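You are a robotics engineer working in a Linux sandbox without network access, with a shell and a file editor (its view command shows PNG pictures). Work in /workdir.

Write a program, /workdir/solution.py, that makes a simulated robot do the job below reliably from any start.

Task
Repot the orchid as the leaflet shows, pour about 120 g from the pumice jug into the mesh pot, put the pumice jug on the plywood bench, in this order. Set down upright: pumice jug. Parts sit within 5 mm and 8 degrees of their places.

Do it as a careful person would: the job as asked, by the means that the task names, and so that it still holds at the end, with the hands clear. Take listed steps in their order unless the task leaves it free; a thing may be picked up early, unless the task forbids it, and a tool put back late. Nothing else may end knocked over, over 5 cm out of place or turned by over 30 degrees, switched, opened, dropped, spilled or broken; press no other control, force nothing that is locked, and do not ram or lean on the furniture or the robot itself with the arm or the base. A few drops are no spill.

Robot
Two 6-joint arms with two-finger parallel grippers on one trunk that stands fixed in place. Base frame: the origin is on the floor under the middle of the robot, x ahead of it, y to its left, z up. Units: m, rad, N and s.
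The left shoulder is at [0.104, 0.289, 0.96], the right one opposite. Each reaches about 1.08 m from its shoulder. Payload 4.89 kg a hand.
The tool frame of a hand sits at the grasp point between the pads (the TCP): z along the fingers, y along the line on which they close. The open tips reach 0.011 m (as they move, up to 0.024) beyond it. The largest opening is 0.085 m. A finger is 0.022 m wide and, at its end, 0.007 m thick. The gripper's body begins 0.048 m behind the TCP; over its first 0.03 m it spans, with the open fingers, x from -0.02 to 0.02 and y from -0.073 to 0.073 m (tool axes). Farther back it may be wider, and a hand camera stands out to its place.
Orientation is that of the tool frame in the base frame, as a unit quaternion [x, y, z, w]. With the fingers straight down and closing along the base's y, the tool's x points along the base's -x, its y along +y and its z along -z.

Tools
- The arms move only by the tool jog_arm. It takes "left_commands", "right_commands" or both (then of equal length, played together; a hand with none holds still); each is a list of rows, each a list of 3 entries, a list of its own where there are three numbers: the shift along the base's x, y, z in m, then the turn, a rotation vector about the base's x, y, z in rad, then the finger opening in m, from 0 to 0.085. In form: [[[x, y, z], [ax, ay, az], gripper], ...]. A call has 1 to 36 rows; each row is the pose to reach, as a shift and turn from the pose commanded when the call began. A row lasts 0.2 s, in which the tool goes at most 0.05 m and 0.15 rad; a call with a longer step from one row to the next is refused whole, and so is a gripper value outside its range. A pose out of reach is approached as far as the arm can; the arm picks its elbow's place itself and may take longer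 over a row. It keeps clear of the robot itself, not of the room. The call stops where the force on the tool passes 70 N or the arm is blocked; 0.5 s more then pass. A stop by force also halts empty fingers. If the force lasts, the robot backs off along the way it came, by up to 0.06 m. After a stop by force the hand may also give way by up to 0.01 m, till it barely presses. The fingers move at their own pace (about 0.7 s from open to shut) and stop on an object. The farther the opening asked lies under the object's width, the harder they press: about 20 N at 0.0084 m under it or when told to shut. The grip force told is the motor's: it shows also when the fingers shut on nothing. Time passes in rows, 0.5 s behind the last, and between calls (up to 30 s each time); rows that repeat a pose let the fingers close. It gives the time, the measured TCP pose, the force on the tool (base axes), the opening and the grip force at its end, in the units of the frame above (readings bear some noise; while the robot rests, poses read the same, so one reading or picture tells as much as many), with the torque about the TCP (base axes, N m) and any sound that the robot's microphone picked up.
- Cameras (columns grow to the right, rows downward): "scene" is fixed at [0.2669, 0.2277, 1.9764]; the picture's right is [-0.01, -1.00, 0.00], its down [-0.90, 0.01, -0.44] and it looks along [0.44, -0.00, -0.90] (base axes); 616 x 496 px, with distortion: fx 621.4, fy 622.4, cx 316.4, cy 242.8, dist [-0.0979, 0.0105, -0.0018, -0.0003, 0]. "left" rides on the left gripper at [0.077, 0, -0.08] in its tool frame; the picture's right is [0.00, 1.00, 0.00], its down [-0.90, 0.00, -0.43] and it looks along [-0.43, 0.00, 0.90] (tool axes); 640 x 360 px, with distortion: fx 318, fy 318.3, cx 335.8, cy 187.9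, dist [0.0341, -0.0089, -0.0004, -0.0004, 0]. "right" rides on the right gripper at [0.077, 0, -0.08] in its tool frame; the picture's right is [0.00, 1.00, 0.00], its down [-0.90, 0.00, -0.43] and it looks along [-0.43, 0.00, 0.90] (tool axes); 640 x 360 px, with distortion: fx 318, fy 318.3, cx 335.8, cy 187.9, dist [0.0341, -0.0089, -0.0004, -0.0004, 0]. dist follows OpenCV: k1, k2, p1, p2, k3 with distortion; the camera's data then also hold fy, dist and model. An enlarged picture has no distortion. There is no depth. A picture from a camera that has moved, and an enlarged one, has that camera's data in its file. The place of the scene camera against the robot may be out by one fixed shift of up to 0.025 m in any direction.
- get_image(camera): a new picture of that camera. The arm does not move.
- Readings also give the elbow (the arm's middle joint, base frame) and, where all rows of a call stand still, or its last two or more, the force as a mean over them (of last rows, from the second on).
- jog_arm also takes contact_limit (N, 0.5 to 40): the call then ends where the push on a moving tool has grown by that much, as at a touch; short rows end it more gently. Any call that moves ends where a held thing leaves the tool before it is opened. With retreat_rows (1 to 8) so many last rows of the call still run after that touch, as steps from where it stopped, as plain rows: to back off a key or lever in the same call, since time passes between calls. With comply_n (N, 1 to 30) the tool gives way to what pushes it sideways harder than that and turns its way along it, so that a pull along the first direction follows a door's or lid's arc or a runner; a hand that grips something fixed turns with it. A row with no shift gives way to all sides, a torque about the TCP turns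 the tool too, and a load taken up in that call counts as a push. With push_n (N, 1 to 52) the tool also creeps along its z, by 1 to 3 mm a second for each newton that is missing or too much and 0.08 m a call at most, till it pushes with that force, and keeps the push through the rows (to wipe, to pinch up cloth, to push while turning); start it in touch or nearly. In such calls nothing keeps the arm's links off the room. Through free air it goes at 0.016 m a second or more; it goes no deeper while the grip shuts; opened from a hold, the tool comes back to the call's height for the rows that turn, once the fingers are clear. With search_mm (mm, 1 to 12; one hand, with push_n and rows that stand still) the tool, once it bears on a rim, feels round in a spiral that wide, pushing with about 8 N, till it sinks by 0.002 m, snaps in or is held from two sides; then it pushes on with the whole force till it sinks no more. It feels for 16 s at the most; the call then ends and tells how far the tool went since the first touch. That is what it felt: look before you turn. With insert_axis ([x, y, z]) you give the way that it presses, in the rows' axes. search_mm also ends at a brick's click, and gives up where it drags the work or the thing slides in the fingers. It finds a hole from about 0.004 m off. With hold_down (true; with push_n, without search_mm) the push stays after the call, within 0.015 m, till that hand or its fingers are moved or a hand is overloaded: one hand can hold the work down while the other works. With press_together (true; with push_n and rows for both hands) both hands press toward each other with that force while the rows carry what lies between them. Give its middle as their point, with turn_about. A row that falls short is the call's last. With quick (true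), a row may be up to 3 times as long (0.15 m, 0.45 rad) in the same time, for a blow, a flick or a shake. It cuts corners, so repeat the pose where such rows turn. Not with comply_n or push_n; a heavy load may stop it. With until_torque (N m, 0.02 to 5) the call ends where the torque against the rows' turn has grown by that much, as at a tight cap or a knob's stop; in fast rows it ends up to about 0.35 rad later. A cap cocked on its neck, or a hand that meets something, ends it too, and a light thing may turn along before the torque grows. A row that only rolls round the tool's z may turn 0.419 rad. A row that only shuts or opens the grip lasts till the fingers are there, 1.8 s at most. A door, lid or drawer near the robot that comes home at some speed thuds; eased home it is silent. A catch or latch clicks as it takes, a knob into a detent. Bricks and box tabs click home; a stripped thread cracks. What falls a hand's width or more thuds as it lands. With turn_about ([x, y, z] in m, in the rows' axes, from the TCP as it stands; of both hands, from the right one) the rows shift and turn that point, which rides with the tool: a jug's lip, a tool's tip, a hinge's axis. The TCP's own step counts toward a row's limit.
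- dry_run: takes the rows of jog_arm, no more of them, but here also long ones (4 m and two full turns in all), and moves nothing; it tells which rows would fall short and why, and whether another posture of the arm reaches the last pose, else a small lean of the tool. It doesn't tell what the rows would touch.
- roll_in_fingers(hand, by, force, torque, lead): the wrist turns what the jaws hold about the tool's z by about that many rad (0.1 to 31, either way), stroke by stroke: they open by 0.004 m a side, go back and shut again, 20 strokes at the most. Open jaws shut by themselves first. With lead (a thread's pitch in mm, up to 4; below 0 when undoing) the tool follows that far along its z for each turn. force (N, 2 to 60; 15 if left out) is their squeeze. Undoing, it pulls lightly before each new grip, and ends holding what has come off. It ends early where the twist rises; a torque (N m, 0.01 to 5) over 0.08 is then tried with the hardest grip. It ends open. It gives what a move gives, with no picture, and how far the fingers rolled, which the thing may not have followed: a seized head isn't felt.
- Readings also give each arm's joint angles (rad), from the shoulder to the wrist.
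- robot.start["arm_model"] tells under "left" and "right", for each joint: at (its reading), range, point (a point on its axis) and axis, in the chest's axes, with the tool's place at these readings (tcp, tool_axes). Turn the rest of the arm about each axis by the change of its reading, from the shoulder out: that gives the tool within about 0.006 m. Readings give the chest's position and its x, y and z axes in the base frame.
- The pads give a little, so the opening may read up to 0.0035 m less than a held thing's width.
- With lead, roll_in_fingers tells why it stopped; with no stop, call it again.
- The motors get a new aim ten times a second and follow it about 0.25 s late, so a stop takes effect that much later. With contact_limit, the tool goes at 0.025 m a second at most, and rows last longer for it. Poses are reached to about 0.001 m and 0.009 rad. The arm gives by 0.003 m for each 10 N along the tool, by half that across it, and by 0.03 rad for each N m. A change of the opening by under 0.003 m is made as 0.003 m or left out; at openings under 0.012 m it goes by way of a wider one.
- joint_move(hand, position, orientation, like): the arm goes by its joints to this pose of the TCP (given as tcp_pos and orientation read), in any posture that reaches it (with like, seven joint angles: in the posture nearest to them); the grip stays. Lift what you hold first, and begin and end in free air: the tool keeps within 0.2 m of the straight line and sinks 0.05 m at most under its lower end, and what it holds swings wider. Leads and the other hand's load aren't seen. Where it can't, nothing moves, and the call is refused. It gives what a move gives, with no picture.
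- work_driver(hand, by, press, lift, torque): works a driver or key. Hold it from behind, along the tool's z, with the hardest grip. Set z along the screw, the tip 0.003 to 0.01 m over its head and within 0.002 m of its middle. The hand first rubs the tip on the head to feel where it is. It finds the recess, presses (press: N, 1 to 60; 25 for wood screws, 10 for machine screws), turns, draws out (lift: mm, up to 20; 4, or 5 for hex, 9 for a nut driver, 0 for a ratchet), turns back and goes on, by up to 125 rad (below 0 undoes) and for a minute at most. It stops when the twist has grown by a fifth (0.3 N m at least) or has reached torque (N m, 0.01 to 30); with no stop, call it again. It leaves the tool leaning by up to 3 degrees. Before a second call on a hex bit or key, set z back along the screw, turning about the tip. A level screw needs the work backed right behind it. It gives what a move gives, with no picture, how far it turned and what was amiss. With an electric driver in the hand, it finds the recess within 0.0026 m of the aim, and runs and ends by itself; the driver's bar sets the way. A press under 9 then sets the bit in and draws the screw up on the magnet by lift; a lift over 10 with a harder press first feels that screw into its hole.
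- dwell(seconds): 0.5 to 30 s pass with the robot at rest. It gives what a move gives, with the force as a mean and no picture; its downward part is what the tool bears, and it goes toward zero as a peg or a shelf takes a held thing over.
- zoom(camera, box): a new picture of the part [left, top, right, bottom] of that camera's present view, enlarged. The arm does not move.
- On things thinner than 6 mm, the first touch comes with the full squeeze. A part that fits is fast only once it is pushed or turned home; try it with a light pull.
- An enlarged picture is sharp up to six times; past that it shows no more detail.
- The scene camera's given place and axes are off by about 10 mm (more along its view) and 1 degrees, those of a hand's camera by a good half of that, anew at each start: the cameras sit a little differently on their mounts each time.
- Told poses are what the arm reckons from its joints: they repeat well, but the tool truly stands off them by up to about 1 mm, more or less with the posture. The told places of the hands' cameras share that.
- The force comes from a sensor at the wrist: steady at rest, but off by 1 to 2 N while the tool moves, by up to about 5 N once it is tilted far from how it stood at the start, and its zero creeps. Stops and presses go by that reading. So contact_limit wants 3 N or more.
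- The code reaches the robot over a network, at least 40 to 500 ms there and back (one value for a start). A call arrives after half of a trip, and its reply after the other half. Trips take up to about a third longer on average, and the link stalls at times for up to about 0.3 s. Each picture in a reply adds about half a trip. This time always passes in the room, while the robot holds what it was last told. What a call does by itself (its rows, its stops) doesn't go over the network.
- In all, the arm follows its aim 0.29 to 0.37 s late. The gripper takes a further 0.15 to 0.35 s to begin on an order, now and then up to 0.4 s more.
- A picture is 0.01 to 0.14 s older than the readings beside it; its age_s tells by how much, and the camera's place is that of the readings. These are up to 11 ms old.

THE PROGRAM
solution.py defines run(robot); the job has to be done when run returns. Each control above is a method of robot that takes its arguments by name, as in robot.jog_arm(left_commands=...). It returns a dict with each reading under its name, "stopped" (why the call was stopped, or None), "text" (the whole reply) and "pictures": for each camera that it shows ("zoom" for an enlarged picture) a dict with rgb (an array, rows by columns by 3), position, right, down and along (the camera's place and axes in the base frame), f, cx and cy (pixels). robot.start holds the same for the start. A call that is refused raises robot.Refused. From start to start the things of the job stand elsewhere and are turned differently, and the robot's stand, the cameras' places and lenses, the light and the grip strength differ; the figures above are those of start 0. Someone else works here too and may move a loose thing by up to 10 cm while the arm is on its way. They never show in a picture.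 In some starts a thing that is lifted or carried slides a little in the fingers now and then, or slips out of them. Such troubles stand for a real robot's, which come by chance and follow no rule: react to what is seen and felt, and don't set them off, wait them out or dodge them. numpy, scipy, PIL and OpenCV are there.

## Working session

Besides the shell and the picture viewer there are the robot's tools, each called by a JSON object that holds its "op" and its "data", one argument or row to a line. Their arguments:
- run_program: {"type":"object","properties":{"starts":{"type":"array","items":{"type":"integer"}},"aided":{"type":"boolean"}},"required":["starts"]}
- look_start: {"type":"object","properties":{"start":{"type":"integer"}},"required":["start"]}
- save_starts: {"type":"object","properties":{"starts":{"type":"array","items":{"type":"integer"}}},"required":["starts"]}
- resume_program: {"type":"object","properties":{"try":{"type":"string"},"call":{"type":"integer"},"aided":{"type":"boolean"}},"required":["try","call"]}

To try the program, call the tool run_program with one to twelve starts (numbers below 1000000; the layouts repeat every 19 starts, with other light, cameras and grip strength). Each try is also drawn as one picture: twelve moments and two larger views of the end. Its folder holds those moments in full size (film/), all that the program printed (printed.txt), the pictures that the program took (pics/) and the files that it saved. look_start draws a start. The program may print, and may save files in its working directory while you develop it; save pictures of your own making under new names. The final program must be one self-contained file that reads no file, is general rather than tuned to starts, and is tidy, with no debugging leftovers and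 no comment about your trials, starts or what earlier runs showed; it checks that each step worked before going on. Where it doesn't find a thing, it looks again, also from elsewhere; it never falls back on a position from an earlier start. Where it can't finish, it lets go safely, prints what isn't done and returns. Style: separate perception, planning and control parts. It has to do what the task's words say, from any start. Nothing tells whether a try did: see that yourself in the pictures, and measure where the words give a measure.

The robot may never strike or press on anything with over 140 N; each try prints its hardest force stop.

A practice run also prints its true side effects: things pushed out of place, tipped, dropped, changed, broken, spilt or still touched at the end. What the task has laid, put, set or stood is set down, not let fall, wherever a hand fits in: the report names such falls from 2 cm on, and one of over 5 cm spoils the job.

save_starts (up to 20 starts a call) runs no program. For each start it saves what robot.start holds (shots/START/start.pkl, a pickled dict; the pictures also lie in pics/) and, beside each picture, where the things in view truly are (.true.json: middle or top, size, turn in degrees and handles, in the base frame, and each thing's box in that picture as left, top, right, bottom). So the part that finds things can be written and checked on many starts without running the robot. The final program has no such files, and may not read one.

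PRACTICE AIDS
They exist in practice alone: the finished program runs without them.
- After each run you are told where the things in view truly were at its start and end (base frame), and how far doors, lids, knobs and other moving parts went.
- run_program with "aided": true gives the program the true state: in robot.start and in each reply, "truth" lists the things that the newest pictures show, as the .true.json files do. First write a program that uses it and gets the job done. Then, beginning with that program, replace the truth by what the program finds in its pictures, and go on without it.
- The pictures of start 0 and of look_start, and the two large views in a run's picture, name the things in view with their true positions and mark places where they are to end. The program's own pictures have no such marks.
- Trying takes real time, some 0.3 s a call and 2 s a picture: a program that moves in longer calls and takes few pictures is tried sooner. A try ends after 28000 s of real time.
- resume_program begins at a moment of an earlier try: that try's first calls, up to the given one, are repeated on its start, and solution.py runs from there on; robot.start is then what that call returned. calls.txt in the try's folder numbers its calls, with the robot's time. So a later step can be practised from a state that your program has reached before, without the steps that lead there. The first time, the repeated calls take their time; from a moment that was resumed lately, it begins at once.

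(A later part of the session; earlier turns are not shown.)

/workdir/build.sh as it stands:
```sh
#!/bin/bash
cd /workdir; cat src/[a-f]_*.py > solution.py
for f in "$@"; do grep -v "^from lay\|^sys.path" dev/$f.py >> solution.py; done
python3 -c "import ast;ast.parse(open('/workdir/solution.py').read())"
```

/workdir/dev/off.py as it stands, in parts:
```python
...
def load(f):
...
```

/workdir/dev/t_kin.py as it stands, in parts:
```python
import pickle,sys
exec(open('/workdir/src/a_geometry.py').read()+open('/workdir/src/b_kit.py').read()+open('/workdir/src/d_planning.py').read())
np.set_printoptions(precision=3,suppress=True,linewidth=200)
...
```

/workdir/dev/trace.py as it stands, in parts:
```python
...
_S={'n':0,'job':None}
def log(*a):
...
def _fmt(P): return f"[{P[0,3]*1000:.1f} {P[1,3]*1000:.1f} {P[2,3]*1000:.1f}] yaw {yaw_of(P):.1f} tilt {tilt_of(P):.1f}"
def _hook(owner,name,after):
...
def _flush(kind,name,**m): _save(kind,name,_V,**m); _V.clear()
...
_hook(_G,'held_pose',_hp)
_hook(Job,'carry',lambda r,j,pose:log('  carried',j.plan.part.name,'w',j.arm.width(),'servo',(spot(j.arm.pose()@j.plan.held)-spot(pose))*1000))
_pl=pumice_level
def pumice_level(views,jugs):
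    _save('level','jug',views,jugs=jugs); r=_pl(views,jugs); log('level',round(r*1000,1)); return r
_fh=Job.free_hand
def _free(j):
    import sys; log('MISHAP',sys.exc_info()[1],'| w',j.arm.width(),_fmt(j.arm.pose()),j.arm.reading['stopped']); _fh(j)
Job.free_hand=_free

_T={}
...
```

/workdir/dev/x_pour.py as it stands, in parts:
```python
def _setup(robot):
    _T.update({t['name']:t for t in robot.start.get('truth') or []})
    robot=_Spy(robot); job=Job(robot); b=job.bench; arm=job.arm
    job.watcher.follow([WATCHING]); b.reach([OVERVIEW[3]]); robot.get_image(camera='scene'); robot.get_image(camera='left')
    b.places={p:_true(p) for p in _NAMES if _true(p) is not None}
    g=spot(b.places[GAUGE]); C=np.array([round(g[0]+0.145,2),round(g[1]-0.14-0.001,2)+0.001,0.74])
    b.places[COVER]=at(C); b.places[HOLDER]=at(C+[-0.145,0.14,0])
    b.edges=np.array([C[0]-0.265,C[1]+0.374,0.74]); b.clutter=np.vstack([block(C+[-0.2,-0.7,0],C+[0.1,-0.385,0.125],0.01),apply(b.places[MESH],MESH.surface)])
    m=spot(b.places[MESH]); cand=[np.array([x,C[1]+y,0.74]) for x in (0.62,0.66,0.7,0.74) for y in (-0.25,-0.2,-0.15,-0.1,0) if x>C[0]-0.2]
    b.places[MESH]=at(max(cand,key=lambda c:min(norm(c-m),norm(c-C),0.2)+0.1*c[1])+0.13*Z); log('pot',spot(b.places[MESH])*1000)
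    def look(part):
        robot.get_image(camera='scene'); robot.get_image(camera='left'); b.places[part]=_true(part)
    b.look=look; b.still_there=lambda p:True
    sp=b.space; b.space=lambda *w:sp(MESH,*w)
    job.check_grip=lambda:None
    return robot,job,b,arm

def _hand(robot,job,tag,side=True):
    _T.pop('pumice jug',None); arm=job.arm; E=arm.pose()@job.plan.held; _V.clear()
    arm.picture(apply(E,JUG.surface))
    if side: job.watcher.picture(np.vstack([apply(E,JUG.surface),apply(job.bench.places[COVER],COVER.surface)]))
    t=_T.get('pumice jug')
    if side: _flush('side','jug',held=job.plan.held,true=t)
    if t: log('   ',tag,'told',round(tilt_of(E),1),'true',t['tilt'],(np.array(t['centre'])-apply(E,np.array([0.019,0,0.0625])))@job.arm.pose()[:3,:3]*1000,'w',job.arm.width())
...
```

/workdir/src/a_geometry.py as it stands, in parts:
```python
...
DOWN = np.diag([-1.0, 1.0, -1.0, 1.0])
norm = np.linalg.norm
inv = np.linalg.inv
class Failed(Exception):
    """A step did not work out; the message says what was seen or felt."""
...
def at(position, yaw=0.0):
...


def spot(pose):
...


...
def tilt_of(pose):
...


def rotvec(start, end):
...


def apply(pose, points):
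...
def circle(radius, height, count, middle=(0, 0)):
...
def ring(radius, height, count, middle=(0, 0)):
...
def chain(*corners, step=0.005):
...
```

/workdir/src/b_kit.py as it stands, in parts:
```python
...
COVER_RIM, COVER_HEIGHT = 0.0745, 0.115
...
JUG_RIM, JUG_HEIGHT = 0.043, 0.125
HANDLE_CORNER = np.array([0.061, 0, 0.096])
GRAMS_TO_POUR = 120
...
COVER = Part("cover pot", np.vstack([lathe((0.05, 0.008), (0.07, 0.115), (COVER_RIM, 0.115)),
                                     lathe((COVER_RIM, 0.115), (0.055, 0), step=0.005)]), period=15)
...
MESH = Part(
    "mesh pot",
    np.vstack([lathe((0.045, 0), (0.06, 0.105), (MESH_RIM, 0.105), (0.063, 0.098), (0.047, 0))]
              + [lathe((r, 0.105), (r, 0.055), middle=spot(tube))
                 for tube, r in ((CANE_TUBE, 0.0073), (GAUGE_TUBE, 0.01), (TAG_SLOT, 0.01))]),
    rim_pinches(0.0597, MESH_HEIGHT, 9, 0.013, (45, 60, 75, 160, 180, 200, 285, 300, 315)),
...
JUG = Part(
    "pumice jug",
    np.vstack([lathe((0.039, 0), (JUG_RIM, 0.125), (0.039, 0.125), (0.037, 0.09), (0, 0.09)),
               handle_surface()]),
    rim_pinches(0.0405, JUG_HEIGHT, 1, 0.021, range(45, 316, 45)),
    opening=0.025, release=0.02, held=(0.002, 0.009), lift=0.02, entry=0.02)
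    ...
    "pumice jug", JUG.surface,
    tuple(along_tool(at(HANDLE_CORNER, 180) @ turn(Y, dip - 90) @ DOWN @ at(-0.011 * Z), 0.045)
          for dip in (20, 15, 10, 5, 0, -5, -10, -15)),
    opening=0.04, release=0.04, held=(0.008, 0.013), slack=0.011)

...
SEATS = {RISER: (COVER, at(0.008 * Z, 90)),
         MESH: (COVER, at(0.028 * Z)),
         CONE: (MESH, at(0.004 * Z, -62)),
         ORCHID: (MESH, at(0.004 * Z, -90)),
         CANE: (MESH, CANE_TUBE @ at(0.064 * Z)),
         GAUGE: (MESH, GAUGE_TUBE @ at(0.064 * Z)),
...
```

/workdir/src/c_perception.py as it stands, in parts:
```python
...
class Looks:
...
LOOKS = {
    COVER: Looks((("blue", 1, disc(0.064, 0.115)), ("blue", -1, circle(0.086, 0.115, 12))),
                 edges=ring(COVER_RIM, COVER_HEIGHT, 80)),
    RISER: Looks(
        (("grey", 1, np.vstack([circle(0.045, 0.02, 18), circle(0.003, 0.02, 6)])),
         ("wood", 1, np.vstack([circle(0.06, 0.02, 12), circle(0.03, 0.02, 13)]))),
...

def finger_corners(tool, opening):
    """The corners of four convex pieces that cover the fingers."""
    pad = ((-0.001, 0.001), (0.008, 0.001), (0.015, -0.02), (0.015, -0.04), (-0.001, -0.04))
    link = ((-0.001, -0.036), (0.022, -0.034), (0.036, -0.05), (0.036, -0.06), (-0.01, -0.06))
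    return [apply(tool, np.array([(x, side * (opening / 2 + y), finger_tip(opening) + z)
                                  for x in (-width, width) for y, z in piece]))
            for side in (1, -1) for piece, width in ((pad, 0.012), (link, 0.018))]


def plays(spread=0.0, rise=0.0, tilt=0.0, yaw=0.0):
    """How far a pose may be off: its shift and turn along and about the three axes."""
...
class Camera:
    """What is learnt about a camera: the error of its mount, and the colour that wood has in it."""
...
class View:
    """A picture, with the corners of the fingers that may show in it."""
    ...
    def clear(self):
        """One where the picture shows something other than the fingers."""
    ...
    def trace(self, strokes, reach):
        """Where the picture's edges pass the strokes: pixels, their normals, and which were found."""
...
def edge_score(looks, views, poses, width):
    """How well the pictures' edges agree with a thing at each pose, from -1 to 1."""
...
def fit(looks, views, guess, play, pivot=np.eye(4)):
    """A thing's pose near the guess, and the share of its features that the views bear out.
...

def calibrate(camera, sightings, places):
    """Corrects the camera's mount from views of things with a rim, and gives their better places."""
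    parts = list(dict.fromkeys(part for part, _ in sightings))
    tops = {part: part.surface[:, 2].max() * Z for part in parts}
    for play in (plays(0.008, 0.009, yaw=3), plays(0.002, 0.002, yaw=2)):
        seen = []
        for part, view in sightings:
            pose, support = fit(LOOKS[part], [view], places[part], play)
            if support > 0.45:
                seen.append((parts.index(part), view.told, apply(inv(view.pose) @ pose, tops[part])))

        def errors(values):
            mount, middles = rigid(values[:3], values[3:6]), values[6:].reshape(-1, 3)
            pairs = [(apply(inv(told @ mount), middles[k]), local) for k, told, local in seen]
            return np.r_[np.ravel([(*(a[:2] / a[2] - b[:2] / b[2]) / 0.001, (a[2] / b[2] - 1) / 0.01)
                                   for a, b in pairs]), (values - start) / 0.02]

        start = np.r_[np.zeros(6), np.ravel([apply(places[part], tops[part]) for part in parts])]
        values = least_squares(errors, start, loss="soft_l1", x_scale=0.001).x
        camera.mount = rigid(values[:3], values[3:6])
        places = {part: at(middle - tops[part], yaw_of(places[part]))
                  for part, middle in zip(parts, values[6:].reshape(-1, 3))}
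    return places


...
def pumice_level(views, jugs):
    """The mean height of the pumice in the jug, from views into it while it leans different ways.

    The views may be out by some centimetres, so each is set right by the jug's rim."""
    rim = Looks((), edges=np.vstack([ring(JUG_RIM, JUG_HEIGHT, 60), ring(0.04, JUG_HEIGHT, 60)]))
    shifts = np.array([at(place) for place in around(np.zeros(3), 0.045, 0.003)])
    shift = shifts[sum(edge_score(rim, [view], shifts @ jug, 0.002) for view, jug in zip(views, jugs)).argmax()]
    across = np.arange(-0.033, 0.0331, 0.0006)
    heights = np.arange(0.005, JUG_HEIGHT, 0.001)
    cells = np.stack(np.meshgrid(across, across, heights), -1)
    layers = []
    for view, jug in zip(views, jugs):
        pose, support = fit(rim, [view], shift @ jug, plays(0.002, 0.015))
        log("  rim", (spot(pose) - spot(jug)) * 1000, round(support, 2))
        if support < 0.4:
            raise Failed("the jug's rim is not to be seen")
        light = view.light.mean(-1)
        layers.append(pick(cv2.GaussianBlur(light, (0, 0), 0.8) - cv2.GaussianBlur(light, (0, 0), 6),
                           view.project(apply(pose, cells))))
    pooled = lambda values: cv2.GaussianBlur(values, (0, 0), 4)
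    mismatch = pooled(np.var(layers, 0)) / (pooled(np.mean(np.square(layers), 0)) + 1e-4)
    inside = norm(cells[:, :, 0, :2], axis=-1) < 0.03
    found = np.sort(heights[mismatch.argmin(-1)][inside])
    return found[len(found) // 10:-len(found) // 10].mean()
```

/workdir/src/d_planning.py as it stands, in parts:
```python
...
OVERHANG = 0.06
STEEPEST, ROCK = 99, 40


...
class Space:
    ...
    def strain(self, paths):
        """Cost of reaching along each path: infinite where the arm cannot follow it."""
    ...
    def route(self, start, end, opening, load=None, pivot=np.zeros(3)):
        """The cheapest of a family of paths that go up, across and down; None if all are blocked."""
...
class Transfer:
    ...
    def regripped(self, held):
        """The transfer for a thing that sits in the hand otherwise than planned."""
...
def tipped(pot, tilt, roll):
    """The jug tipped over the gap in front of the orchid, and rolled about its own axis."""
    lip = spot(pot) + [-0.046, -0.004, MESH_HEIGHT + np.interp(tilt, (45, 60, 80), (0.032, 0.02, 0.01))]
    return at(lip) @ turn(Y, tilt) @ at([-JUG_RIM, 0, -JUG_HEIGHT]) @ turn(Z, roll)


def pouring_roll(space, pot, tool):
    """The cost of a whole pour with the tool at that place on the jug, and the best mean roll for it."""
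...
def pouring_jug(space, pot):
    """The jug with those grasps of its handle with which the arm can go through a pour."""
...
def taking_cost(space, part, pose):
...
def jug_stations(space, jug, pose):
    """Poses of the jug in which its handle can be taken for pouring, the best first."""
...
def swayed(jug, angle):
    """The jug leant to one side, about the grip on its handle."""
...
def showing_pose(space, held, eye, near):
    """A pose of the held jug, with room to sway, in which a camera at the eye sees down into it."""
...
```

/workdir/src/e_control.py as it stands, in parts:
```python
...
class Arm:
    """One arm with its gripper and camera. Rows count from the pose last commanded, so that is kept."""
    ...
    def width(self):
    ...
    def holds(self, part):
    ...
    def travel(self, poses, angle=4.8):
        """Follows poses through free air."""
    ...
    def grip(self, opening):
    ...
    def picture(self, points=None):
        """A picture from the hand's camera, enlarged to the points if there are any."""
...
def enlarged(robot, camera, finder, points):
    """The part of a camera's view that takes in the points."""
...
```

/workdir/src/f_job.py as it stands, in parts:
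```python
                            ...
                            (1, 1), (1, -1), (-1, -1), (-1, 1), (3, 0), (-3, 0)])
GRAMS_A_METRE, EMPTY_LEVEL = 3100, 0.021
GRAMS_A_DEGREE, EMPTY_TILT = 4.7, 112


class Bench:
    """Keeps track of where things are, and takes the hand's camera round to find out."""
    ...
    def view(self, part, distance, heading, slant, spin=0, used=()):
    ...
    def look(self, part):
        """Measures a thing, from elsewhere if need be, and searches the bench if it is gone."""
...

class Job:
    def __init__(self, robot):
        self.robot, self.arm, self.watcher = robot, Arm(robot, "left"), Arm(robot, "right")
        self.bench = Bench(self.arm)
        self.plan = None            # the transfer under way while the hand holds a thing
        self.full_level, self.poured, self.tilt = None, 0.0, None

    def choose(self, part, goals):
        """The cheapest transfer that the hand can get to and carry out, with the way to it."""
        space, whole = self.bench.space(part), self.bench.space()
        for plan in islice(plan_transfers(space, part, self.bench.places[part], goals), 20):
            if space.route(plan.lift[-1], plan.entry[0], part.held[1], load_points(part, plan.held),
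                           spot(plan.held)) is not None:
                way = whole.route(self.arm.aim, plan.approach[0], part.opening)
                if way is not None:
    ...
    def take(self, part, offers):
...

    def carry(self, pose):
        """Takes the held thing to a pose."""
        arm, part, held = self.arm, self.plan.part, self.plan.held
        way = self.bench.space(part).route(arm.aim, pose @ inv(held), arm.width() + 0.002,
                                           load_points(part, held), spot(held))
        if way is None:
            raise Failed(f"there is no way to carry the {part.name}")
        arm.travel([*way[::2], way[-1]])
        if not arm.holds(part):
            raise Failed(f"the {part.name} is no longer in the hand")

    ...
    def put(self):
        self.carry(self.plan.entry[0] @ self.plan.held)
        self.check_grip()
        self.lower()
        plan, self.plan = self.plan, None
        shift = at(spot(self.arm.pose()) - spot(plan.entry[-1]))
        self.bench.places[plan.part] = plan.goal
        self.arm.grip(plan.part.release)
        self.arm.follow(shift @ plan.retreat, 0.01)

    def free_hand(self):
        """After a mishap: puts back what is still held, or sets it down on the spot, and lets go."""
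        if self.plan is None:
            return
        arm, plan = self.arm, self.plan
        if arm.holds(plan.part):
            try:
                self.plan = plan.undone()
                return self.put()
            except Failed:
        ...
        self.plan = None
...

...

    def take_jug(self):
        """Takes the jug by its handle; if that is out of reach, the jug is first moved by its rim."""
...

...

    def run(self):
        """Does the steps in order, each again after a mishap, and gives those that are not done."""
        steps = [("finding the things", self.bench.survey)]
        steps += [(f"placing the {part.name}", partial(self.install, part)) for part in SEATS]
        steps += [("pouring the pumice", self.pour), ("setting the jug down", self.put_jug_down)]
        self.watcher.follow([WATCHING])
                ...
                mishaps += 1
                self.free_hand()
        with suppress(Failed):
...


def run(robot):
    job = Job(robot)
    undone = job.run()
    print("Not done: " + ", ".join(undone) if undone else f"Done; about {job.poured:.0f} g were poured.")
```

View /workdir/pics/t1.png

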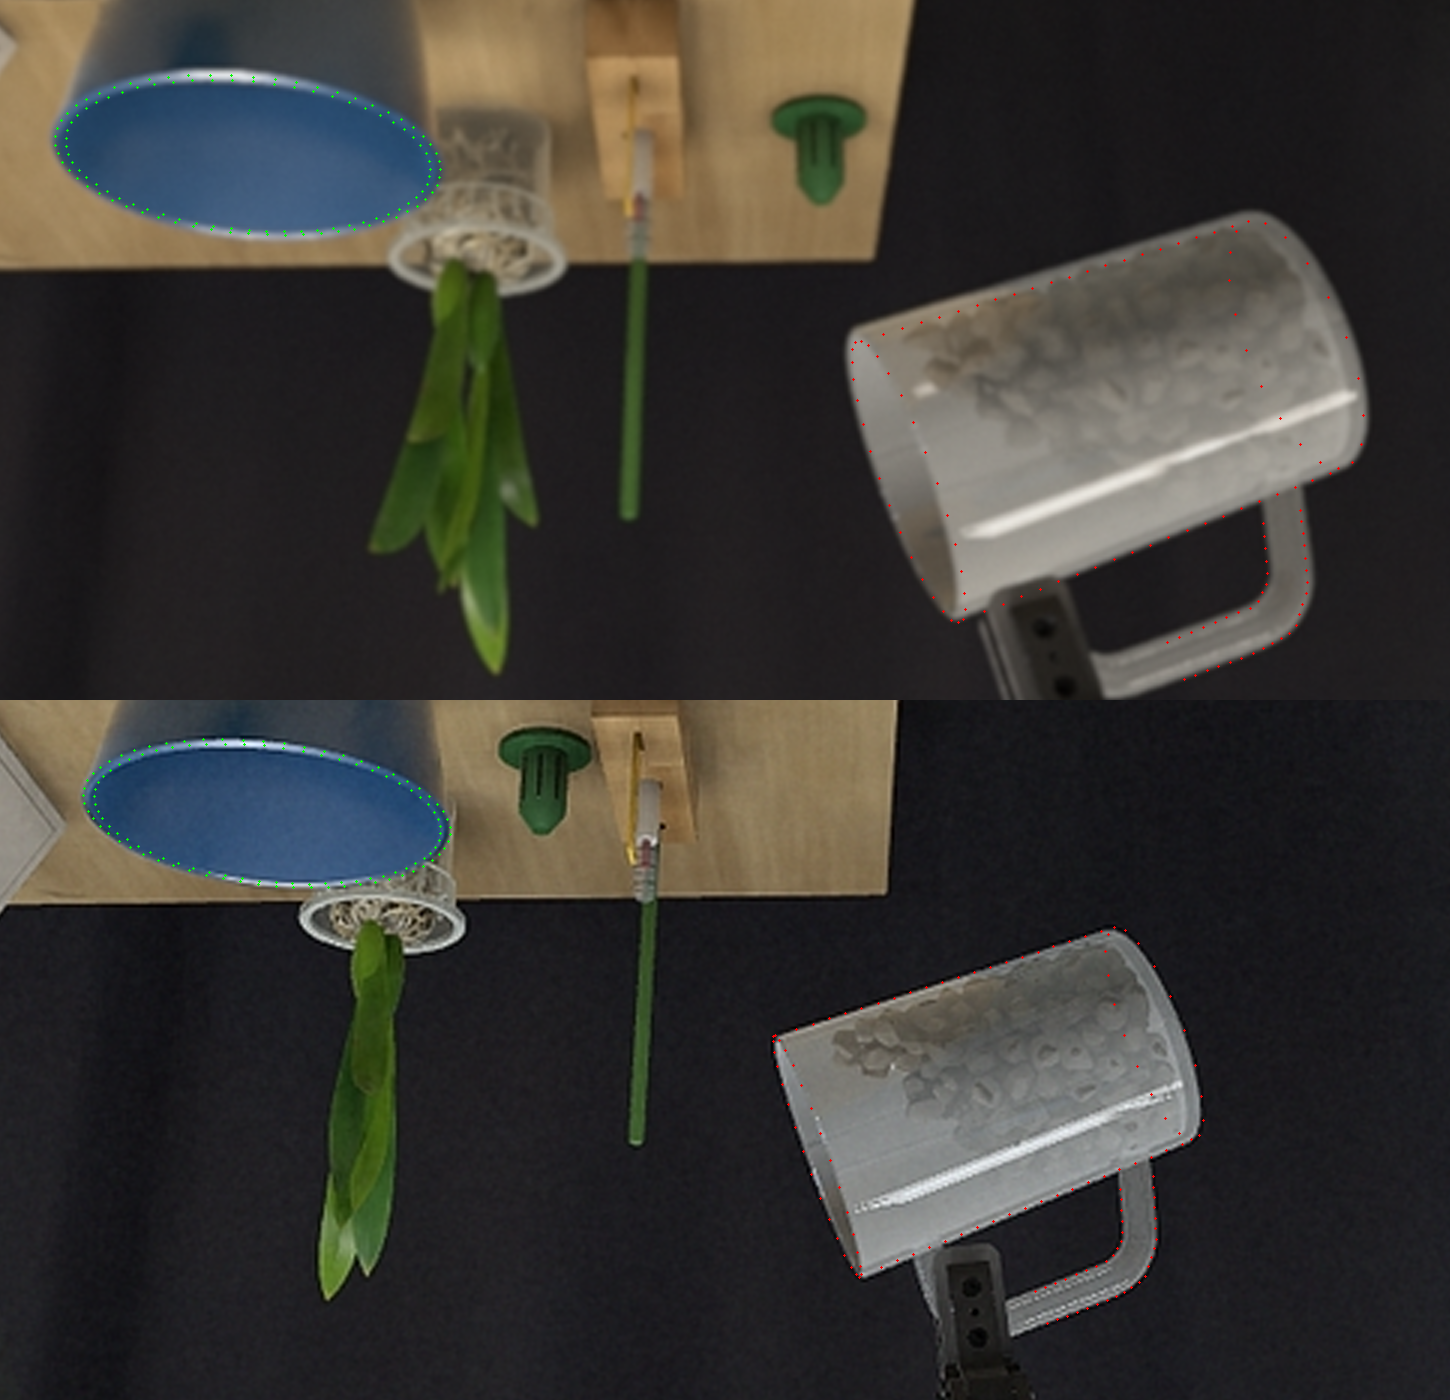

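```bash
cd /workdir; python3 - <<'E'
p='src/c_perception.py'; s=open(p).read()
s=s.replace('''def finger_corners(tool, opening):''','''COVER_TOP = Looks((), edges=np.vstack([ring(radius, COVER_HEIGHT, 60) for radius in (COVER_RIM, 0.0705)]))
JUG_TOP = Looks((), edges=np.vstack([ring(radius, JUG_HEIGHT, 60) for radius in (JUG_RIM, 0.04)]))
JUG_SIDE = Looks((), shaft=LOOKS[JUG].shaft, edges=np.vstack([
    ring(JUG_RIM, JUG_HEIGHT, 30), ring(0.039, 0, 20),
    chain((0.045, 0, 0.032), (0.062, 0, 0.0385), (0.0675, 0, 0.045), (0.0685, 0, 0.075)),
    chain((0.045, 0, 0.02), (0.068, 0, 0.029), (0.0775, 0, 0.038), (0.0795, 0, 0.05), (0.0795, 0, 0.075))]))


def finger_corners(tool, opening):''')
s=s.replace('''def calibrate(camera, sightings, places):''','''def hanging_pose(view, tool, held):
    """Where the jug hangs in the tool frame, from a view of its side; its handle lies between the pads."""
    pose, support = fit(JUG_SIDE, [view], tool @ held, np.r_[0.006, 0.006, 0.007, np.radians([0, 5, 0])],
                        at(HANDLE_CORNER))
    seen, eye = inv(tool) @ pose, apply(inv(tool), spot(view.pose))
    sight = eye - apply(seen, JUG_HEIGHT / 2 * Z)
    return at(-sight * seen[1, 3] / sight[1]) @ seen, support


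def align(view, cover):
    """Corrects the place of a camera that stays where it is, by the cover pot; False if that is not seen."""
    for spread in (0.012, 0.006):
        pose, support = fit(COVER_TOP, [view], cover, plays(spread, spread))
        if support < 0.25:
            return False
        view.camera.mount = inv(view.told) @ at(spot(cover) - spot(pose)) @ view.pose
    return True


def calibrate(camera, sightings, places):''')
s=s.replace('''    rim = Looks((), edges=np.vstack([ring(JUG_RIM, JUG_HEIGHT, 60), ring(0.04, JUG_HEIGHT, 60)]))
''','').replace("edge_score(rim,","edge_score(JUG_TOP,").replace("fit(rim,","fit(JUG_TOP,").replace('''        log("  rim", (spot(pose) - spot(jug)) * 1000, round(support, 2))
''','')
open(p,'w').write(s)
E
cd dev; cat > t1.py <<'E'
from off import *
for s in (110,113,105,103):
    cam=Camera(); held=None; E=[]
    for f in sorted(glob.glob(f'/workdir/runs/040_start{s}/d*side*')):
        d=load(f); v=d['views'][1]; v.camera=cam; tool=d['tool']
        if held is None:
            held=d['held']; C=d['places'][COVER]; print(s,align(v,C),(spot(v.told)-spot(v.pose))*1000,end=' ')
        held,su=hanging_pose(v,tool,held); P=tool@held
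        t=d['true']; e=(apply(P,np.array([0.019,0,0.0625]))-t['centre'])*1000
        E.append([*e,tilt_of(P)-t['tilt'],su*10])
    E=np.array(E); print('mean',np.median(E,0),'sd',E[:11].std(0),'min su',E[:11,4].min().round(1),E[-1])
E
python3 t1.py | sed 's/  */ /g'
```

```text
110 True [ 6.5 -2.4 -3.7] mean [-0.9 0.1 -2.8 -0.7 6.9] sd [0.3 0.3 0.3 0.3 0.1] min su 6.7 [-1.2 0.1 -3.1 -0.4 6.7]
113 True [ 1. -5.9 1.2] mean [-1.5 0.4 -0.5 0. 6.6] sd [0.2 0.3 0.3 0.3 0.2] min su 6.1 [-1.4 0.7 -0.9 0.3 6.7]
105 True [-3. -5.1 13. ] mean [-3.2 1.6 -4.5 -1.1 4.1] sd [1.1 1. 0.6 0.8 0.6] min su 3.4 [-3.3 2.9 -5. -0.9 4.2]
103 True [6.3 5.2 1.1] mean [-0.2 -0.6 0.4 0.5 5.9] sd [0.4 1.1 0.6 0.5 0.4] min su 5.3 [ 1.3 -7.7 6.1 6.3 2.7]
```

```bash
cd /workdir/dev; cat > t1.py <<'E'
from off import *
for s in (105,110):
  for f in sorted(glob.glob(f'/workdir/runs/040_start{s}/d*side*'))[0:12:4]:
    d=load(f); v=d['views'][1]; v.camera=cam=Camera(); tool=d['tool']; C=d['places'][COVER]; t=d['true']
    eye=spot(v.pose)
    for name,L,P0,c in (('cover',COVER_TOP,C,COVER_HEIGHT*Z),('jug',JUG_SIDE,tool@d['held'],np.array([0.019,0,0.0625]))):
        if name=='jug': P0=at(t['centre']-apply(P0,c))@P0
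        best=[]
        for k in (0.94,0.96,0.98,1,1.02):
            G=at((apply(P0,c)-eye)*(k-1))@P0
            P,su=fit(L,[v],G,plays(0.006,0.006,2 if name=='jug' else 0,2)); best.append((round(su,2),round(norm(apply(P,c)-eye)/norm(apply(P0,c)-eye),3)))
        print(s,name,[(float(a),float(b)) for a,b in best])
E
python3 t1.py | sed 's/  */ /g'; ls ../runs/040_start105/pics | grep zoom | sed -n 4,6p; cat ../runs/040_start105/pics/000_right.json; grep -n zoom ../runs/040_start105/calls.txt | head -3
```

```text
105 cover [(0.42, 0.953), (0.34, 0.967), (0.44, 0.986), (0.46, 0.991), (0.36, 1.011)]
105 jug [(0.54, 0.958), (0.57, 0.96), (0.57, 0.962), (0.53, 0.964), (0.39, 0.974)]
105 cover [(0.41, 0.952), (0.35, 0.97), (0.44, 0.986), (0.46, 0.991), (0.38, 1.01)]
105 jug [(0.58, 0.959), (0.59, 0.961), (0.6, 0.962), (0.36, 0.976), (0.32, 0.985)]
105 cover [(0.43, 0.951), (0.38, 0.971), (0.42, 0.986), (0.45, 0.992), (0.41, 1.012)]
105 jug [(0.52, 0.944), (0.59, 0.96), (0.48, 0.964), (0.34, 0.974), (0.5, 0.986)]
110 cover [(0.42, 0.96), (0.44, 0.978), (0.38, 0.992), (0.52, 1.001), (0.48, 1.01)]
110 jug [(0.5, 0.972), (0.71, 0.987), (0.74, 0.999), (0.76, 1.0), (0.76, 1.002)]
110 cover [(0.42, 0.96), (0.42, 0.977), (0.39, 0.992), (0.5, 1.001), (0.44, 1.012)]
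110 jug [(0.61, 0.978), (0.68, 0.984), (0.72, 0.997), (0.73, 0.999), (0.76, 1.001)]
110 cover [(0.33, 0.953), (0.45, 0.978), (0.4, 0.991), (0.52, 1.001), (0.49, 1.01)]
110 jug [(0.62, 0.978), (0.67, 0.986), (0.7, 0.997), (0.71, 0.999), (0.72, 1.001)]
035_zoom.png
037_zoom.json
037_zoom.png
{"position": [0.31, -0.0341, 1.2727], "right": [0.0, 1.0, 0.0012], "down": [0.9028, -0.0005, 0.4301], "along": [0.4301, 0.0011, -0.9028], "f": 318.0, "cx": 335.8, "cy": 187.9, "fy": 318.3, "dist": [0.0341, -0.0089, -0.0004, -0.0004, 0], "model": "radial", "age_s": 0.031}25:25 65.5 s zoom
27:27 67.0 s zoom
29:29 68.5 s zoom
```

```bash
cd /workdir; python3 - <<'E'
p='src/f_job.py'; s=open(p).read()
a=s.index("    def take_jug(self):"); b=s.index("    def run(self):")
pour='''
class Pouring:
    """Pours in rounds, and reads in between how far the level in the jug has sunk."""

    def __init__(self, robot, hand, watcher):
        self.robot, self.hand, self.watcher = robot, hand, watcher
        self.arm, self.bench = hand.arm, hand.bench
        self.finder = View(robot.start["pictures"]["scene"], Camera())
        self.held, self.firm = None, False      # the jug in the tool frame, and whether that grip is good
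        self.full_level, self.poured, self.fresh = None, 0.0, False
        self.tilt, self.rate = FIRST_TILT, FIRST_RATE

    def align_watcher(self):
        cover = self.bench.places[COVER]
        if not align(self.watcher.picture(apply(cover, COVER.surface)), cover):
            raise Failed("the other hand's camera does not see the cover pot")

    def take_jug(self):
        """Takes the jug by its handle; if that is out of reach, the jug is first moved by its rim."""
        bench, hand = self.bench, self.hand
        bench.look(JUG)
        jug = pouring_jug(bench.space(JUG), bench.places[MESH])
        if taking_cost(bench.space(JUG), jug, bench.places[JUG]) > min(grasp.cost for grasp in jug.grasps) + 1:
            hand.take(JUG, lambda: [jug_stations(bench.space(JUG), jug, bench.places[JUG])])
            hand.put()
            bench.look(JUG)
        hand.take(jug, lambda: [[(bench.places[JUG], 0)]])
        self.held, self.firm = hand.plan.held, True

    def watch_jug(self):
        """Looks at the held jug from the side, allows for any slide, and judges the grip."""
        tool, plan = self.arm.pose(), self.hand.plan
        seen, support = hanging_pose(self.watcher.picture(apply(tool @ self.held, JUG.surface)), tool, self.held)
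        if support < 0.25 or not self.arm.holds(plan.part):
            raise Failed("the jug is not seen in the hand")
        self.held = seen
        self.hand.plan = plan.regripped(at(spot(seen) - spot(plan.held)) @ plan.held)
        slide = norm(apply(seen, HANDLE_CORNER) - HANDLE_DEPTH * Z)
        self.firm = slide < 0.009 and np.degrees(norm(rotvec(seen, plan.held))) < 8

    def move_jug(self, poses, angle=4.8):
        self.arm.travel(np.array(poses) @ inv(self.held), angle)

    def read_level(self):
        """Shows the jug's inside to the scene camera; pumice that was stirred is first shaken level."""
        jug = showing_pose(self.bench.space(JUG), self.held, spot(self.finder.told), spot(self.bench.places[COVER]))
        self.hand.carry(jug @ inv(self.held))
        self.watch_jug()
        if self.full_level is not None:
            self.move_jug([swayed(jug, angle) for angle in (30, 60, 60, 30, 0, -33, -8)], 8)
            self.watch_jug()
        views, jugs = [], []
        for angle in (-8, 0, 8):
            self.move_jug([swayed(jug, angle)])
            jugs.append(self.arm.pose() @ self.held)
            frame = apply(jug, circle(0.085, JUG_HEIGHT, 12))
            views.append(View(enlarged(self.robot, "scene", self.finder, frame), self.finder.camera))
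        return pumice_level(views, jugs)

    def weigh(self):
        """Brings the amount poured up to date."""
        level = self.read_level()
        if self.full_level is None:
            self.full_level = level
        else:
            self.poured = GRAMS_A_METRE * (self.full_level - level)
        self.fresh = True

    def tip(self, tilts):
        """Rocks the jug over the pot once at each tilt, so that the grains trickle rather than gush.

        It stops early when the grip gives, and tells how often it rocked."""
        pot, space, done = self.bench.places[MESH], self.bench.space(JUG), 0
        roll = pouring_roll(space, pot, inv(self.hand.plan.held))[1]
        leaning_in = [tipped(pot, tilt, roll) for tilt in (45, 55, 65)]
        self.hand.carry(leaning_in[0] @ inv(self.held))
        try:
            self.move_jug(leaning_in)
            for tilt in tilts:
                self.watch_jug()
                rocking = [tipped(pot, tilt, roll + rock) for rock in ROCKING]
                if not self.firm or np.isinf(space.strain(np.array(rocking) @ inv(self.held))):
                    self.firm = False
                    break
                if not done:
                    self.move_jug([tipped(pot, 78, roll), rocking[0]])
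                self.fresh, done = False, done + 1
                self.move_jug(rocking, 8.3)
        finally:
            self.move_jug([tipped(pot, 78, roll)] * bool(done) + leaning_in[::-1])
        return done

    def pour(self):
        for _ in range(20):
            if self.hand.plan is None:
                self.take_jug()
            if not self.fresh:
                self.weigh()
            missing = GRAMS_TO_POUR - self.poured
            if missing < GRAMS_TO_SPARE:
                return
            if self.firm:
                count = int(np.clip(0.7 * missing / self.rate + 0.3, 1, 9))
                self.tip(np.minimum(self.tilt, np.arange(count) * 2 + (87 if self.poured < 25 else 99)))
            if not self.firm:
                self.hand.put()
        raise Failed(f"only about {self.poured:.0f} g came out of the jug")

    def put_jug_down(self):
        if self.hand.plan is not None:
            self.hand.put()
        self.bench.look(JUG)


class Job:
    def __init__(self, robot):
        self.arm, self.watcher = Arm(robot, "left"), Arm(robot, "right")
        self.bench = Bench(self.arm)
        self.hand = Hand(self.arm, self.bench)
        self.pouring = Pouring(robot, self.hand, self.watcher)

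'''
s=s[:a].rstrip()+"\n\n"+pour+s[b:]
s=s.replace('''class Job:
    def __init__(self, robot):
        self.robot, self.arm, self.watcher = robot, Arm(robot, "left"), Arm(robot, "right")
        self.bench = Bench(self.arm)
        self.plan = None            # the transfer under way while the hand holds a thing
        self.full_level, self.poured, self.tilt = None, 0.0, None
''','''class Hand:
    """Takes things and puts them in their places."""

    def __init__(self, arm, bench):
        self.arm, self.bench = arm, bench
        self.plan = None            # the transfer under way while the hand holds a thing
''')
s=s.replace('''    def carry(self, pose):
        """Takes the held thing to a pose."""''','''    def carry(self, tool):
        """Takes the hand with the held thing to a pose.""" ''').replace('to a pose.""" ','to a pose."""')
s=s.replace("route(arm.aim, pose @ inv(held), arm.width()","route(arm.aim, tool, arm.width()")
s=s.replace("self.carry(self.plan.entry[0] @ self.plan.held)","self.carry(self.plan.entry[0])")
s=s.replace('''        steps = [("finding the things", self.bench.survey)]
        steps += [(f"placing the {part.name}", partial(self.install, part)) for part in SEATS]
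        steps += [("pouring the pumice", self.pour), ("setting the jug down", self.put_jug_down)]''','''        steps = [("finding the things", self.bench.survey), ("getting a second view", self.pouring.align_watcher)]
        steps += [(f"placing the {part.name}", partial(self.hand.install, part)) for part in SEATS]
        steps += [("pouring the pumice", self.pouring.pour), ("setting the jug down", self.pouring.put_jug_down)]''')
s=s.replace("                self.free_hand()","                self.hand.free()").replace("def free_hand(self)","def free(self)")
s=s.replace("job.poured","job.pouring.poured")
s=s.replace('''GRAMS_A_METRE, EMPTY_LEVEL = 3100, 0.021
GRAMS_A_DEGREE, EMPTY_TILT = 4.7, 112
''','''GRAMS_A_METRE, GRAMS_TO_SPARE = 2500, 5
FIRST_TILT, FIRST_RATE = 93, 8.5
''')
import re
s=re.sub(r'\n +log\("  lower".*','',s)
open(p,'w').write(s)
p='src/b_kit.py'; s=open(p).read()
s=s.replace("HANDLE_CORNER = np.array([0.061, 0, 0.096])","HANDLE_CORNER, HANDLE_DEPTH = np.array([0.061, 0, 0.096]), 0.011")
s=s.replace("@ DOWN @ at(-0.011 * Z), 0.045)","@ DOWN @ at(-HANDLE_DEPTH * Z), 0.045)").replace("held=(0.008, 0.013), slack=0.011)","held=(0.008, 0.013))")
open(p,'w').write(s)
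p='src/d_planning.py'; s=open(p).read()
s=s.replace("STEEPEST, ROCK = 99, 40\n","STEEPEST, ROCK = 98, 40\nROCKING = ROCK * np.interp(range(23), (0, 5, 6, 16, 17, 22), (0, 1, 1, -1, -1, 0))\n")
s=s.replace("np.interp(tilt, (45, 60, 80), (0.032, 0.02, 0.01))","np.interp(tilt, (45, 65, 85), (0.045, 0.028, 0.012))")
open(p,'w').write(s)

p='dev/trace.py'; s=open(p).read()
s=s.replace("_hook(Job,'carry',lambda r,j,pose:log('  carried',j.plan.part.name,'w',j.arm.width(),'servo',(spot(j.arm.pose()@j.plan.held)-spot(pose))*1000))\n","""_hook(Hand,'take',lambda r,h,p,o:log('  took',p.name,'w',h.arm.width(),'F',h.arm.reading['left_finger_force'],'tool',_fmt(h.arm.pose())))
_feel=Arm.feel; _N=[]
_hook(Arm,'feel',lambda r,a,*x:_N.append(r))
_lw=Hand.lower
def _lower(h):
    _N.clear()
    try: _lw(h)
    finally: log('  lowered',h.plan.part.name,'feels',len(_N),(spot(h.arm.pose())-spot(h.plan.entry[-1]))*1000)
Hand.lower=_lower
def _al(r,v,c): log('align',r,(spot(v.pose)-spot(v.told))*1000,f'{_F[-1][1]:.2f}'); _flush('align','cover')
_hook(_G,'align',_al)
_L=[None]
def _wj(r,p):
    sl=(apply(p.held,HANDLE_CORNER)-HANDLE_DEPTH*Z)*1000; sw=np.degrees(rotvec(p.hand.plan.held,p.held))[1]; P=p.arm.pose()@p.held; t=_T.get('pumice jug')
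    now=np.r_[sl,sw]
    if _L[0] is None or abs(now-_L[0]).max()>2 or _F[-1][1]<0.4 or not p.firm:
        log('   jug slid',sl[::2],'swing',round(sw,1),f'su {_F[-1][1]:.2f} tilt {tilt_of(P):.1f}','' if p.firm else 'LOOSE',*(('err',(apply(P,np.array([0.019,0,0.0625]))-t['centre'])*1000,round(tilt_of(P)-t['tilt'],1)) if t else ()))
    _L[0]=now; _flush('side','jug',held=p.held,true=t)
_hook(Pouring,'watch_jug',_wj)
_hook(Pouring,'tip',lambda r,p,t:log('TIP',r,'of',np.array(t)))
_hook(Pouring,'weigh',lambda r,p:log('POURED',round(p.poured,1),'level',round(_S['level']*1000,1)))
""")
s=s.replace("r=_pl(views,jugs); log('level',round(r*1000,1)); return r","r=_pl(views,jugs); _S['level']=r; return r")
s=s.replace("_fh=Job.free_hand","_fh=Hand.free").replace("Job.free_hand=_free","Hand.free=_free")
open(p,'w').write(s)

p='dev/x_pour.py'; s=open(p).read()
s=s[:s.index('def _hand')].replace("job.check_grip=lambda:None","job.hand.check_grip=lambda:None")+'''
def run(robot):
    robot,job,b,arm=_setup(robot); p=job.pouring
    p.align_watcher()
    for k in range(3):
        try: p.pour(); break
        except Failed as f: job.hand.free()
    Ls=[_S['level']]
    for k in range(2):
        p.weigh(); Ls.append(_S['level'])
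    p.put_jug_down()
    print('levels',round(p.full_level*1000,1),np.array(Ls)*1000)
'''
s=s.replace("+0.13*Z)","+0.08*Z)")
open(p,'w').write(s)
E
./build.sh trace x_pour
```

```text
(no output)
```

{"op": "run_program", "data": {
  "starts": [103,105,110,113,100,101],
  "aided": true
}}

```text
start 103: the program crashed; ended at 130 s after 49 calls; force stops 0; side effects: rp jug tipped; spilled 11 ml or g; something was spilt; picture: runs/041_start103/film.png
truly, at the start (base frame, m): pot riser middle [0.501, 0.01, 0.75], turned -35.0 degrees; mesh pot middle [0.708, -0.065, 0.793], turned 175.0 degrees; air cone middle [0.483, 0.226, 0.764], turned -15.0 degrees; potbound orchid middle [0.763, 0.454, 0.869], turned -80.0 degrees; green cane middle [0.538, 0.399, 0.846], turned -90.0 degrees; water level gauge middle [0.535, 0.351, 0.791], turned -90.0 degrees; yellow name tag middle [0.536, 0.301, 0.791], turned -90.0 degrees; pumice jug middle [0.694, 0.069, 0.803], turned -1.0 degrees; plywood bench top [0.76, -0.129, 0.74], turned -90.0 degrees
truly, at the end (base frame, m): pot riser middle [0.501, 0.01, 0.75], turned -35.0 degrees; mesh pot middle [0.708, -0.065, 0.793], turned 175.0 degrees; air cone middle [0.483, 0.226, 0.764], turned -15.0 degrees; potbound orchid middle [0.763, 0.454, 0.869], turned -80.0 degrees; green cane middle [0.538, 0.399, 0.846], turned -90.0 degrees; water level gauge middle [0.535, 0.351, 0.791], turned -90.0 degrees; yellow name tag middle [0.536, 0.301, 0.791], turned -90.0 degrees; pumice jug middle [0.499, 0.186, 0.79], turned 129.0 degrees; plywood bench top [0.76, -0.129, 0.74], turned -90.0 degrees; glazed cover pot middle [0.687, 0.223, 0.798], turned -101.0 degrees; red riser middle [0.55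, -0.204, 0.784], turned -90.0 degrees; blue riser middle [0.55, -0.308, 0.799], turned -90.0 degrees; outgrown clear pot middle [0.764, 0.45, 0.776], turned -80.0 degrees; green riser middle [0.55, -0.256, 0.807], turned -90.0 degrees; yellow mist nozzle middle [0.68, -0.194, 0.755], turned -90.0 degrees
Traceback (most recent call last):
  File "solution.py", line 1689, in run
    Ls=[_S['level']]
        ~~^^^^^^^^^
KeyError: 'level'

start 105: the program ran to its end; ended at 606 s after 253 calls; force stops 0; side effects: spilled 124 ml or g; something was spilt; picture: runs/041_start105/film.png
truly, at the start (base frame, m): pot riser middle [0.616, 0.078, 0.75], turned -89.0 degrees; mesh pot middle [0.823, 0.034, 0.793], turned 90.0 degrees; air cone middle [0.548, 0.402, 0.764], turned -74.0 degrees; potbound orchid middle [0.716, 0.42, 0.869], turned -73.0 degrees; green cane middle [0.638, 0.398, 0.846], turned -90.0 degrees; water level gauge middle [0.635, 0.351, 0.791], turned -90.0 degrees; yellow name tag middle [0.636, 0.301, 0.791], turned -90.0 degrees; pumice jug middle [0.627, -0.059, 0.803], turned 73.0 degrees; plywood bench top [0.86, -0.129, 0.74], turned -90.0 degrees
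truly, at the end (base frame, m): pot riser middle [0.616, 0.078, 0.75], turned -89.0 degrees; mesh pot middle [0.823, 0.034, 0.793], turned 90.0 degrees; air cone middle [0.548, 0.402, 0.764], turned -74.0 degrees; potbound orchid middle [0.716, 0.42, 0.869], turned -73.0 degrees; green cane middle [0.638, 0.398, 0.846], turned -90.0 degrees; water level gauge middle [0.635, 0.351, 0.791], turned -90.0 degrees; yellow name tag middle [0.636, 0.301, 0.791], turned -90.0 degrees; pumice jug middle [0.634, -0.072, 0.804], turned 149.0 degrees; plywood bench top [0.86, -0.129, 0.74], turned -90.0 degrees; red riser middle [0.65, -0.204, 0.784], turned -90.0 degrees; green riser middle [0.65, -0.256, 0.807], turned -90.0 degrees; yellow mist nozzle middle [0.78, -0.194, 0.755], turned -90.0 degrees; glazed cover pot middle [0.78, 0.211, 0.798], turned -90.0 degrees; blue riser middle [0.65, -0.308, 0.799], turned -90.0 degrees; green mist nozzle middle [0.78, -0.249, 0.755], turned -90.0 degrees; red mist nozzle middle [0.84, -0.194, 0.755], turned -90.0 degrees
levels 73.5 [24.9 25.6 25.2]

start 110: the program ran to its end; ended at 321 s after 139 calls; force stops 0; side effects: spilled 121 ml or g; something was spilt; picture: runs/041_start110/film.png
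truly, at the start (base frame, m): pot riser middle [0.677, 0.228, 0.75], turned -95.0 degrees; mesh pot middle [0.846, 0.064, 0.793], turned 105.0 degrees; air cone middle [0.741, 0.429, 0.764], turned 47.0 degrees; potbound orchid middle [0.834, 0.5, 0.869], turned -99.0 degrees; green cane middle [0.688, 0.448, 0.846], turned -90.0 degrees; water level gauge middle [0.685, 0.401, 0.791], turned -90.0 degrees; yellow name tag middle [0.686, 0.351, 0.791], turned -90.0 degrees; pumice jug middle [0.676, -0.045, 0.803], turned -150.0 degrees; plywood bench top [0.91, -0.079, 0.74], turned -90.0 degrees
truly, at the end (base frame, m): pot riser middle [0.677, 0.228, 0.75], turned -95.0 degrees; mesh pot middle [0.846, 0.064, 0.793], turned 105.0 degrees; air cone middle [0.741, 0.429, 0.764], turned 47.0 degrees; potbound orchid middle [0.834, 0.5, 0.869], turned -99.0 degrees; green cane middle [0.688, 0.448, 0.846], turned -90.0 degrees; water level gauge middle [0.685, 0.401, 0.791], turned -90.0 degrees; yellow name tag middle [0.686, 0.351, 0.791], turned -90.0 degrees; pumice jug middle [0.701, -0.007, 0.804], turned 138.0 degrees; plywood bench top [0.91, -0.079, 0.74], turned -90.0 degrees; red riser middle [0.7, -0.154, 0.784], turned -90.0 degrees; green riser middle [0.7, -0.206, 0.807], turned -90.0 degrees; glazed cover pot middle [0.83, 0.261, 0.798], turned -90.0 degrees; yellow mist nozzle middle [0.83, -0.144, 0.755], turned -90.0 degrees; blue riser middle [0.7, -0.258, 0.799], turned -90.0 degrees; green mist nozzle middle [0.83, -0.199, 0.755], turned -90.0 degrees; red mist nozzle middle [0.89, -0.144, 0.755], turned -90.0 degrees
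levels 73.6 [25.  25.4 26.7]

start 113: the program ran to its end; ended at 377 s after 150 calls; force stops 0; side effects: spilled 120 ml or g; something was spilt; picture: runs/041_start113/film.png
truly, at the start (base frame, m): pot riser middle [0.719, 0.075, 0.75], turned -176.0 degrees; mesh pot middle [0.958, -0.054, 0.793], turned -156.0 degrees; air cone middle [0.659, 0.375, 0.764], turned -28.0 degrees; potbound orchid middle [0.83, 0.377, 0.869], turned -71.0 degrees; green cane middle [0.738, 0.349, 0.846], turned -90.0 degrees; water level gauge middle [0.735, 0.301, 0.791], turned -90.0 degrees; yellow name tag middle [0.736, 0.251, 0.791], turned -90.0 degrees; pumice jug middle [0.779, -0.056, 0.803], turned 88.0 degrees; plywood bench top [0.96, -0.179, 0.74], turned -90.0 degrees; green riser middle [0.75, -0.306, 0.807], turned -90.0 degrees; red riser middle [0.75, -0.254, 0.784], turned -90.0 degrees; blue riser middle [0.75, -0.358, 0.799], turned -90.0 degrees
truly, at the end (base frame, m): pot riser middle [0.719, 0.075, 0.75], turned -176.0 degrees; mesh pot middle [0.958, -0.054, 0.793], turned -156.0 degrees; air cone middle [0.659, 0.375, 0.764], turned -28.0 degrees; potbound orchid middle [0.83, 0.377, 0.869], turned -71.0 degrees; green cane middle [0.738, 0.349, 0.846], turned -90.0 degrees; water level gauge middle [0.735, 0.301, 0.791], turned -90.0 degrees; yellow name tag middle [0.736, 0.251, 0.791], turned -90.0 degrees; pumice jug middle [0.684, -0.092, 0.806], turned 143.0 degrees; plywood bench top [0.96, -0.179, 0.74], turned -90.0 degrees; red riser middle [0.75, -0.254, 0.784], turned -90.0 degrees; green riser middle [0.75, -0.306, 0.807], turned -90.0 degrees; glazed cover pot middle [0.88, 0.161, 0.798], turned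 -90.0 degrees; yellow mist nozzle middle [0.88, -0.244, 0.755], turned -90.0 degrees; blue riser middle [0.75, -0.358, 0.799], turned -90.0 degrees; green mist nozzle middle [0.88, -0.299, 0.755], turned -90.0 degrees; red mist nozzle middle [0.94, -0.244, 0.755], turned -90.0 degrees
levels 72.0 [25.5 25.5 25.7]

start 100: the program ran to its end; ended at 611 s after 231 calls; force stops 0; side effects: spilled 116 ml or g; something was spilt; picture: runs/041_start100/film.png
truly, at the start (base frame, m): pot riser middle [0.55, -0.034, 0.75], turned 100.0 degrees; mesh pot middle [0.784, -0.008, 0.793], turned -177.0 degrees; air cone middle [0.647, 0.148, 0.764], turned -56.0 degrees; potbound orchid middle [0.736, 0.339, 0.869], turned -72.0 degrees; green cane middle [0.638, 0.348, 0.846], turned -90.0 degrees; water level gauge middle [0.635, 0.301, 0.791], turned -90.0 degrees; yellow name tag middle [0.636, 0.251, 0.791], turned -90.0 degrees; pumice jug middle [0.735, -0.147, 0.803], turned 6.0 degrees; plywood bench top [0.86, -0.179, 0.74], turned -90.0 degrees; green riser middle [0.65, -0.306, 0.807], turned -90.0 degrees; outgrown clear pot middle [0.737, 0.336, 0.776], turned -72.0 degrees; red riser middle [0.65, -0.254, 0.784], turned -90.0 degrees; blue riser middle [0.65, -0.358, 0.799], turned -90.0 degrees
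truly, at the end (base frame, m): pot riser middle [0.55, -0.034, 0.75], turned 100.0 degrees; mesh pot middle [0.784, -0.008, 0.793], turned -177.0 degrees; air cone middle [0.647, 0.148, 0.764], turned -56.0 degrees; potbound orchid middle [0.736, 0.339, 0.869], turned -72.0 degrees; green cane middle [0.638, 0.348, 0.846], turned -90.0 degrees; water level gauge middle [0.635, 0.301, 0.791], turned -90.0 degrees; pumice jug middle [0.699, -0.132, 0.803], turned 119.0 degrees; plywood bench top [0.86, -0.179, 0.74], turned -90.0 degrees; red riser middle [0.65, -0.254, 0.784], turned -90.0 degrees; yellow mist nozzle middle [0.78, -0.244, 0.755], turned -90.0 degrees; glazed cover pot middle [0.78, 0.161, 0.798], turned -90.0 degrees; green riser middle [0.65, -0.306, 0.807], turned -90.0 degrees; red mist nozzle middle [0.84, -0.244, 0.755], turned -90.0 degrees; green mist nozzle middle [0.78, -0.299, 0.755], turned -90.0 degrees; blue riser middle [0.65, -0.358, 0.799], turned -90.0 degrees; blue mist nozzle middle [0.84, -0.299, 0.755], turned -90.0 degrees
levels 64.6 [17.3 15.7 16.4]

start 101: the program ran to its end; ended at 586 s after 250 calls; force stops 0; side effects: spilled 117 ml or g; something was spilt; picture: runs/041_start101/film.png
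truly, at the start (base frame, m): pot riser middle [0.664, 0.198, 0.75], turned 101.0 degrees; mesh pot middle [0.931, -0.049, 0.793], turned -73.0 degrees; air cone middle [0.701, 0.414, 0.764], turned -64.0 degrees; potbound orchid middle [0.902, 0.394, 0.869], turned -125.0 degrees; green cane middle [0.738, 0.349, 0.846], turned -90.0 degrees; water level gauge middle [0.735, 0.301, 0.791], turned -90.0 degrees; yellow name tag middle [0.736, 0.251, 0.791], turned -90.0 degrees; pumice jug middle [0.769, -0.057, 0.803], turned -123.0 degrees; plywood bench top [0.96, -0.179, 0.74], turned -90.0 degrees
truly, at the end (base frame, m): pot riser middle [0.664, 0.198, 0.75], turned 101.0 degrees; mesh pot middle [0.931, -0.049, 0.793], turned -72.0 degrees; air cone middle [0.701, 0.414, 0.764], turned -64.0 degrees; potbound orchid middle [0.902, 0.394, 0.869], turned -125.0 degrees; green cane middle [0.738, 0.349, 0.846], turned -90.0 degrees; water level gauge middle [0.735, 0.301, 0.791], turned -90.0 degrees; yellow name tag middle [0.736, 0.251, 0.791], turned -90.0 degrees; pumice jug middle [0.709, -0.066, 0.805], turned 160.0 degrees; plywood bench top [0.96, -0.179, 0.74], turned -90.0 degrees; red riser middle [0.75, -0.254, 0.784], turned -90.0 degrees; green riser middle [0.75, -0.306, 0.807], turned -90.0 degrees; glazed cover pot middle [0.88, 0.161, 0.798], turned -90.0 degrees; yellow mist nozzle middle [0.88, -0.244, 0.755], turned -90.0 degrees; blue riser middle [0.75, -0.358, 0.799], turned -90.0 degrees; green mist nozzle middle [0.88, -0.299, 0.755], turned -90.0 degrees; red mist nozzle middle [0.94, -0.244, 0.755], turned -90.0 degrees
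levels 69.9 [23.4 23.9 21.7]
```

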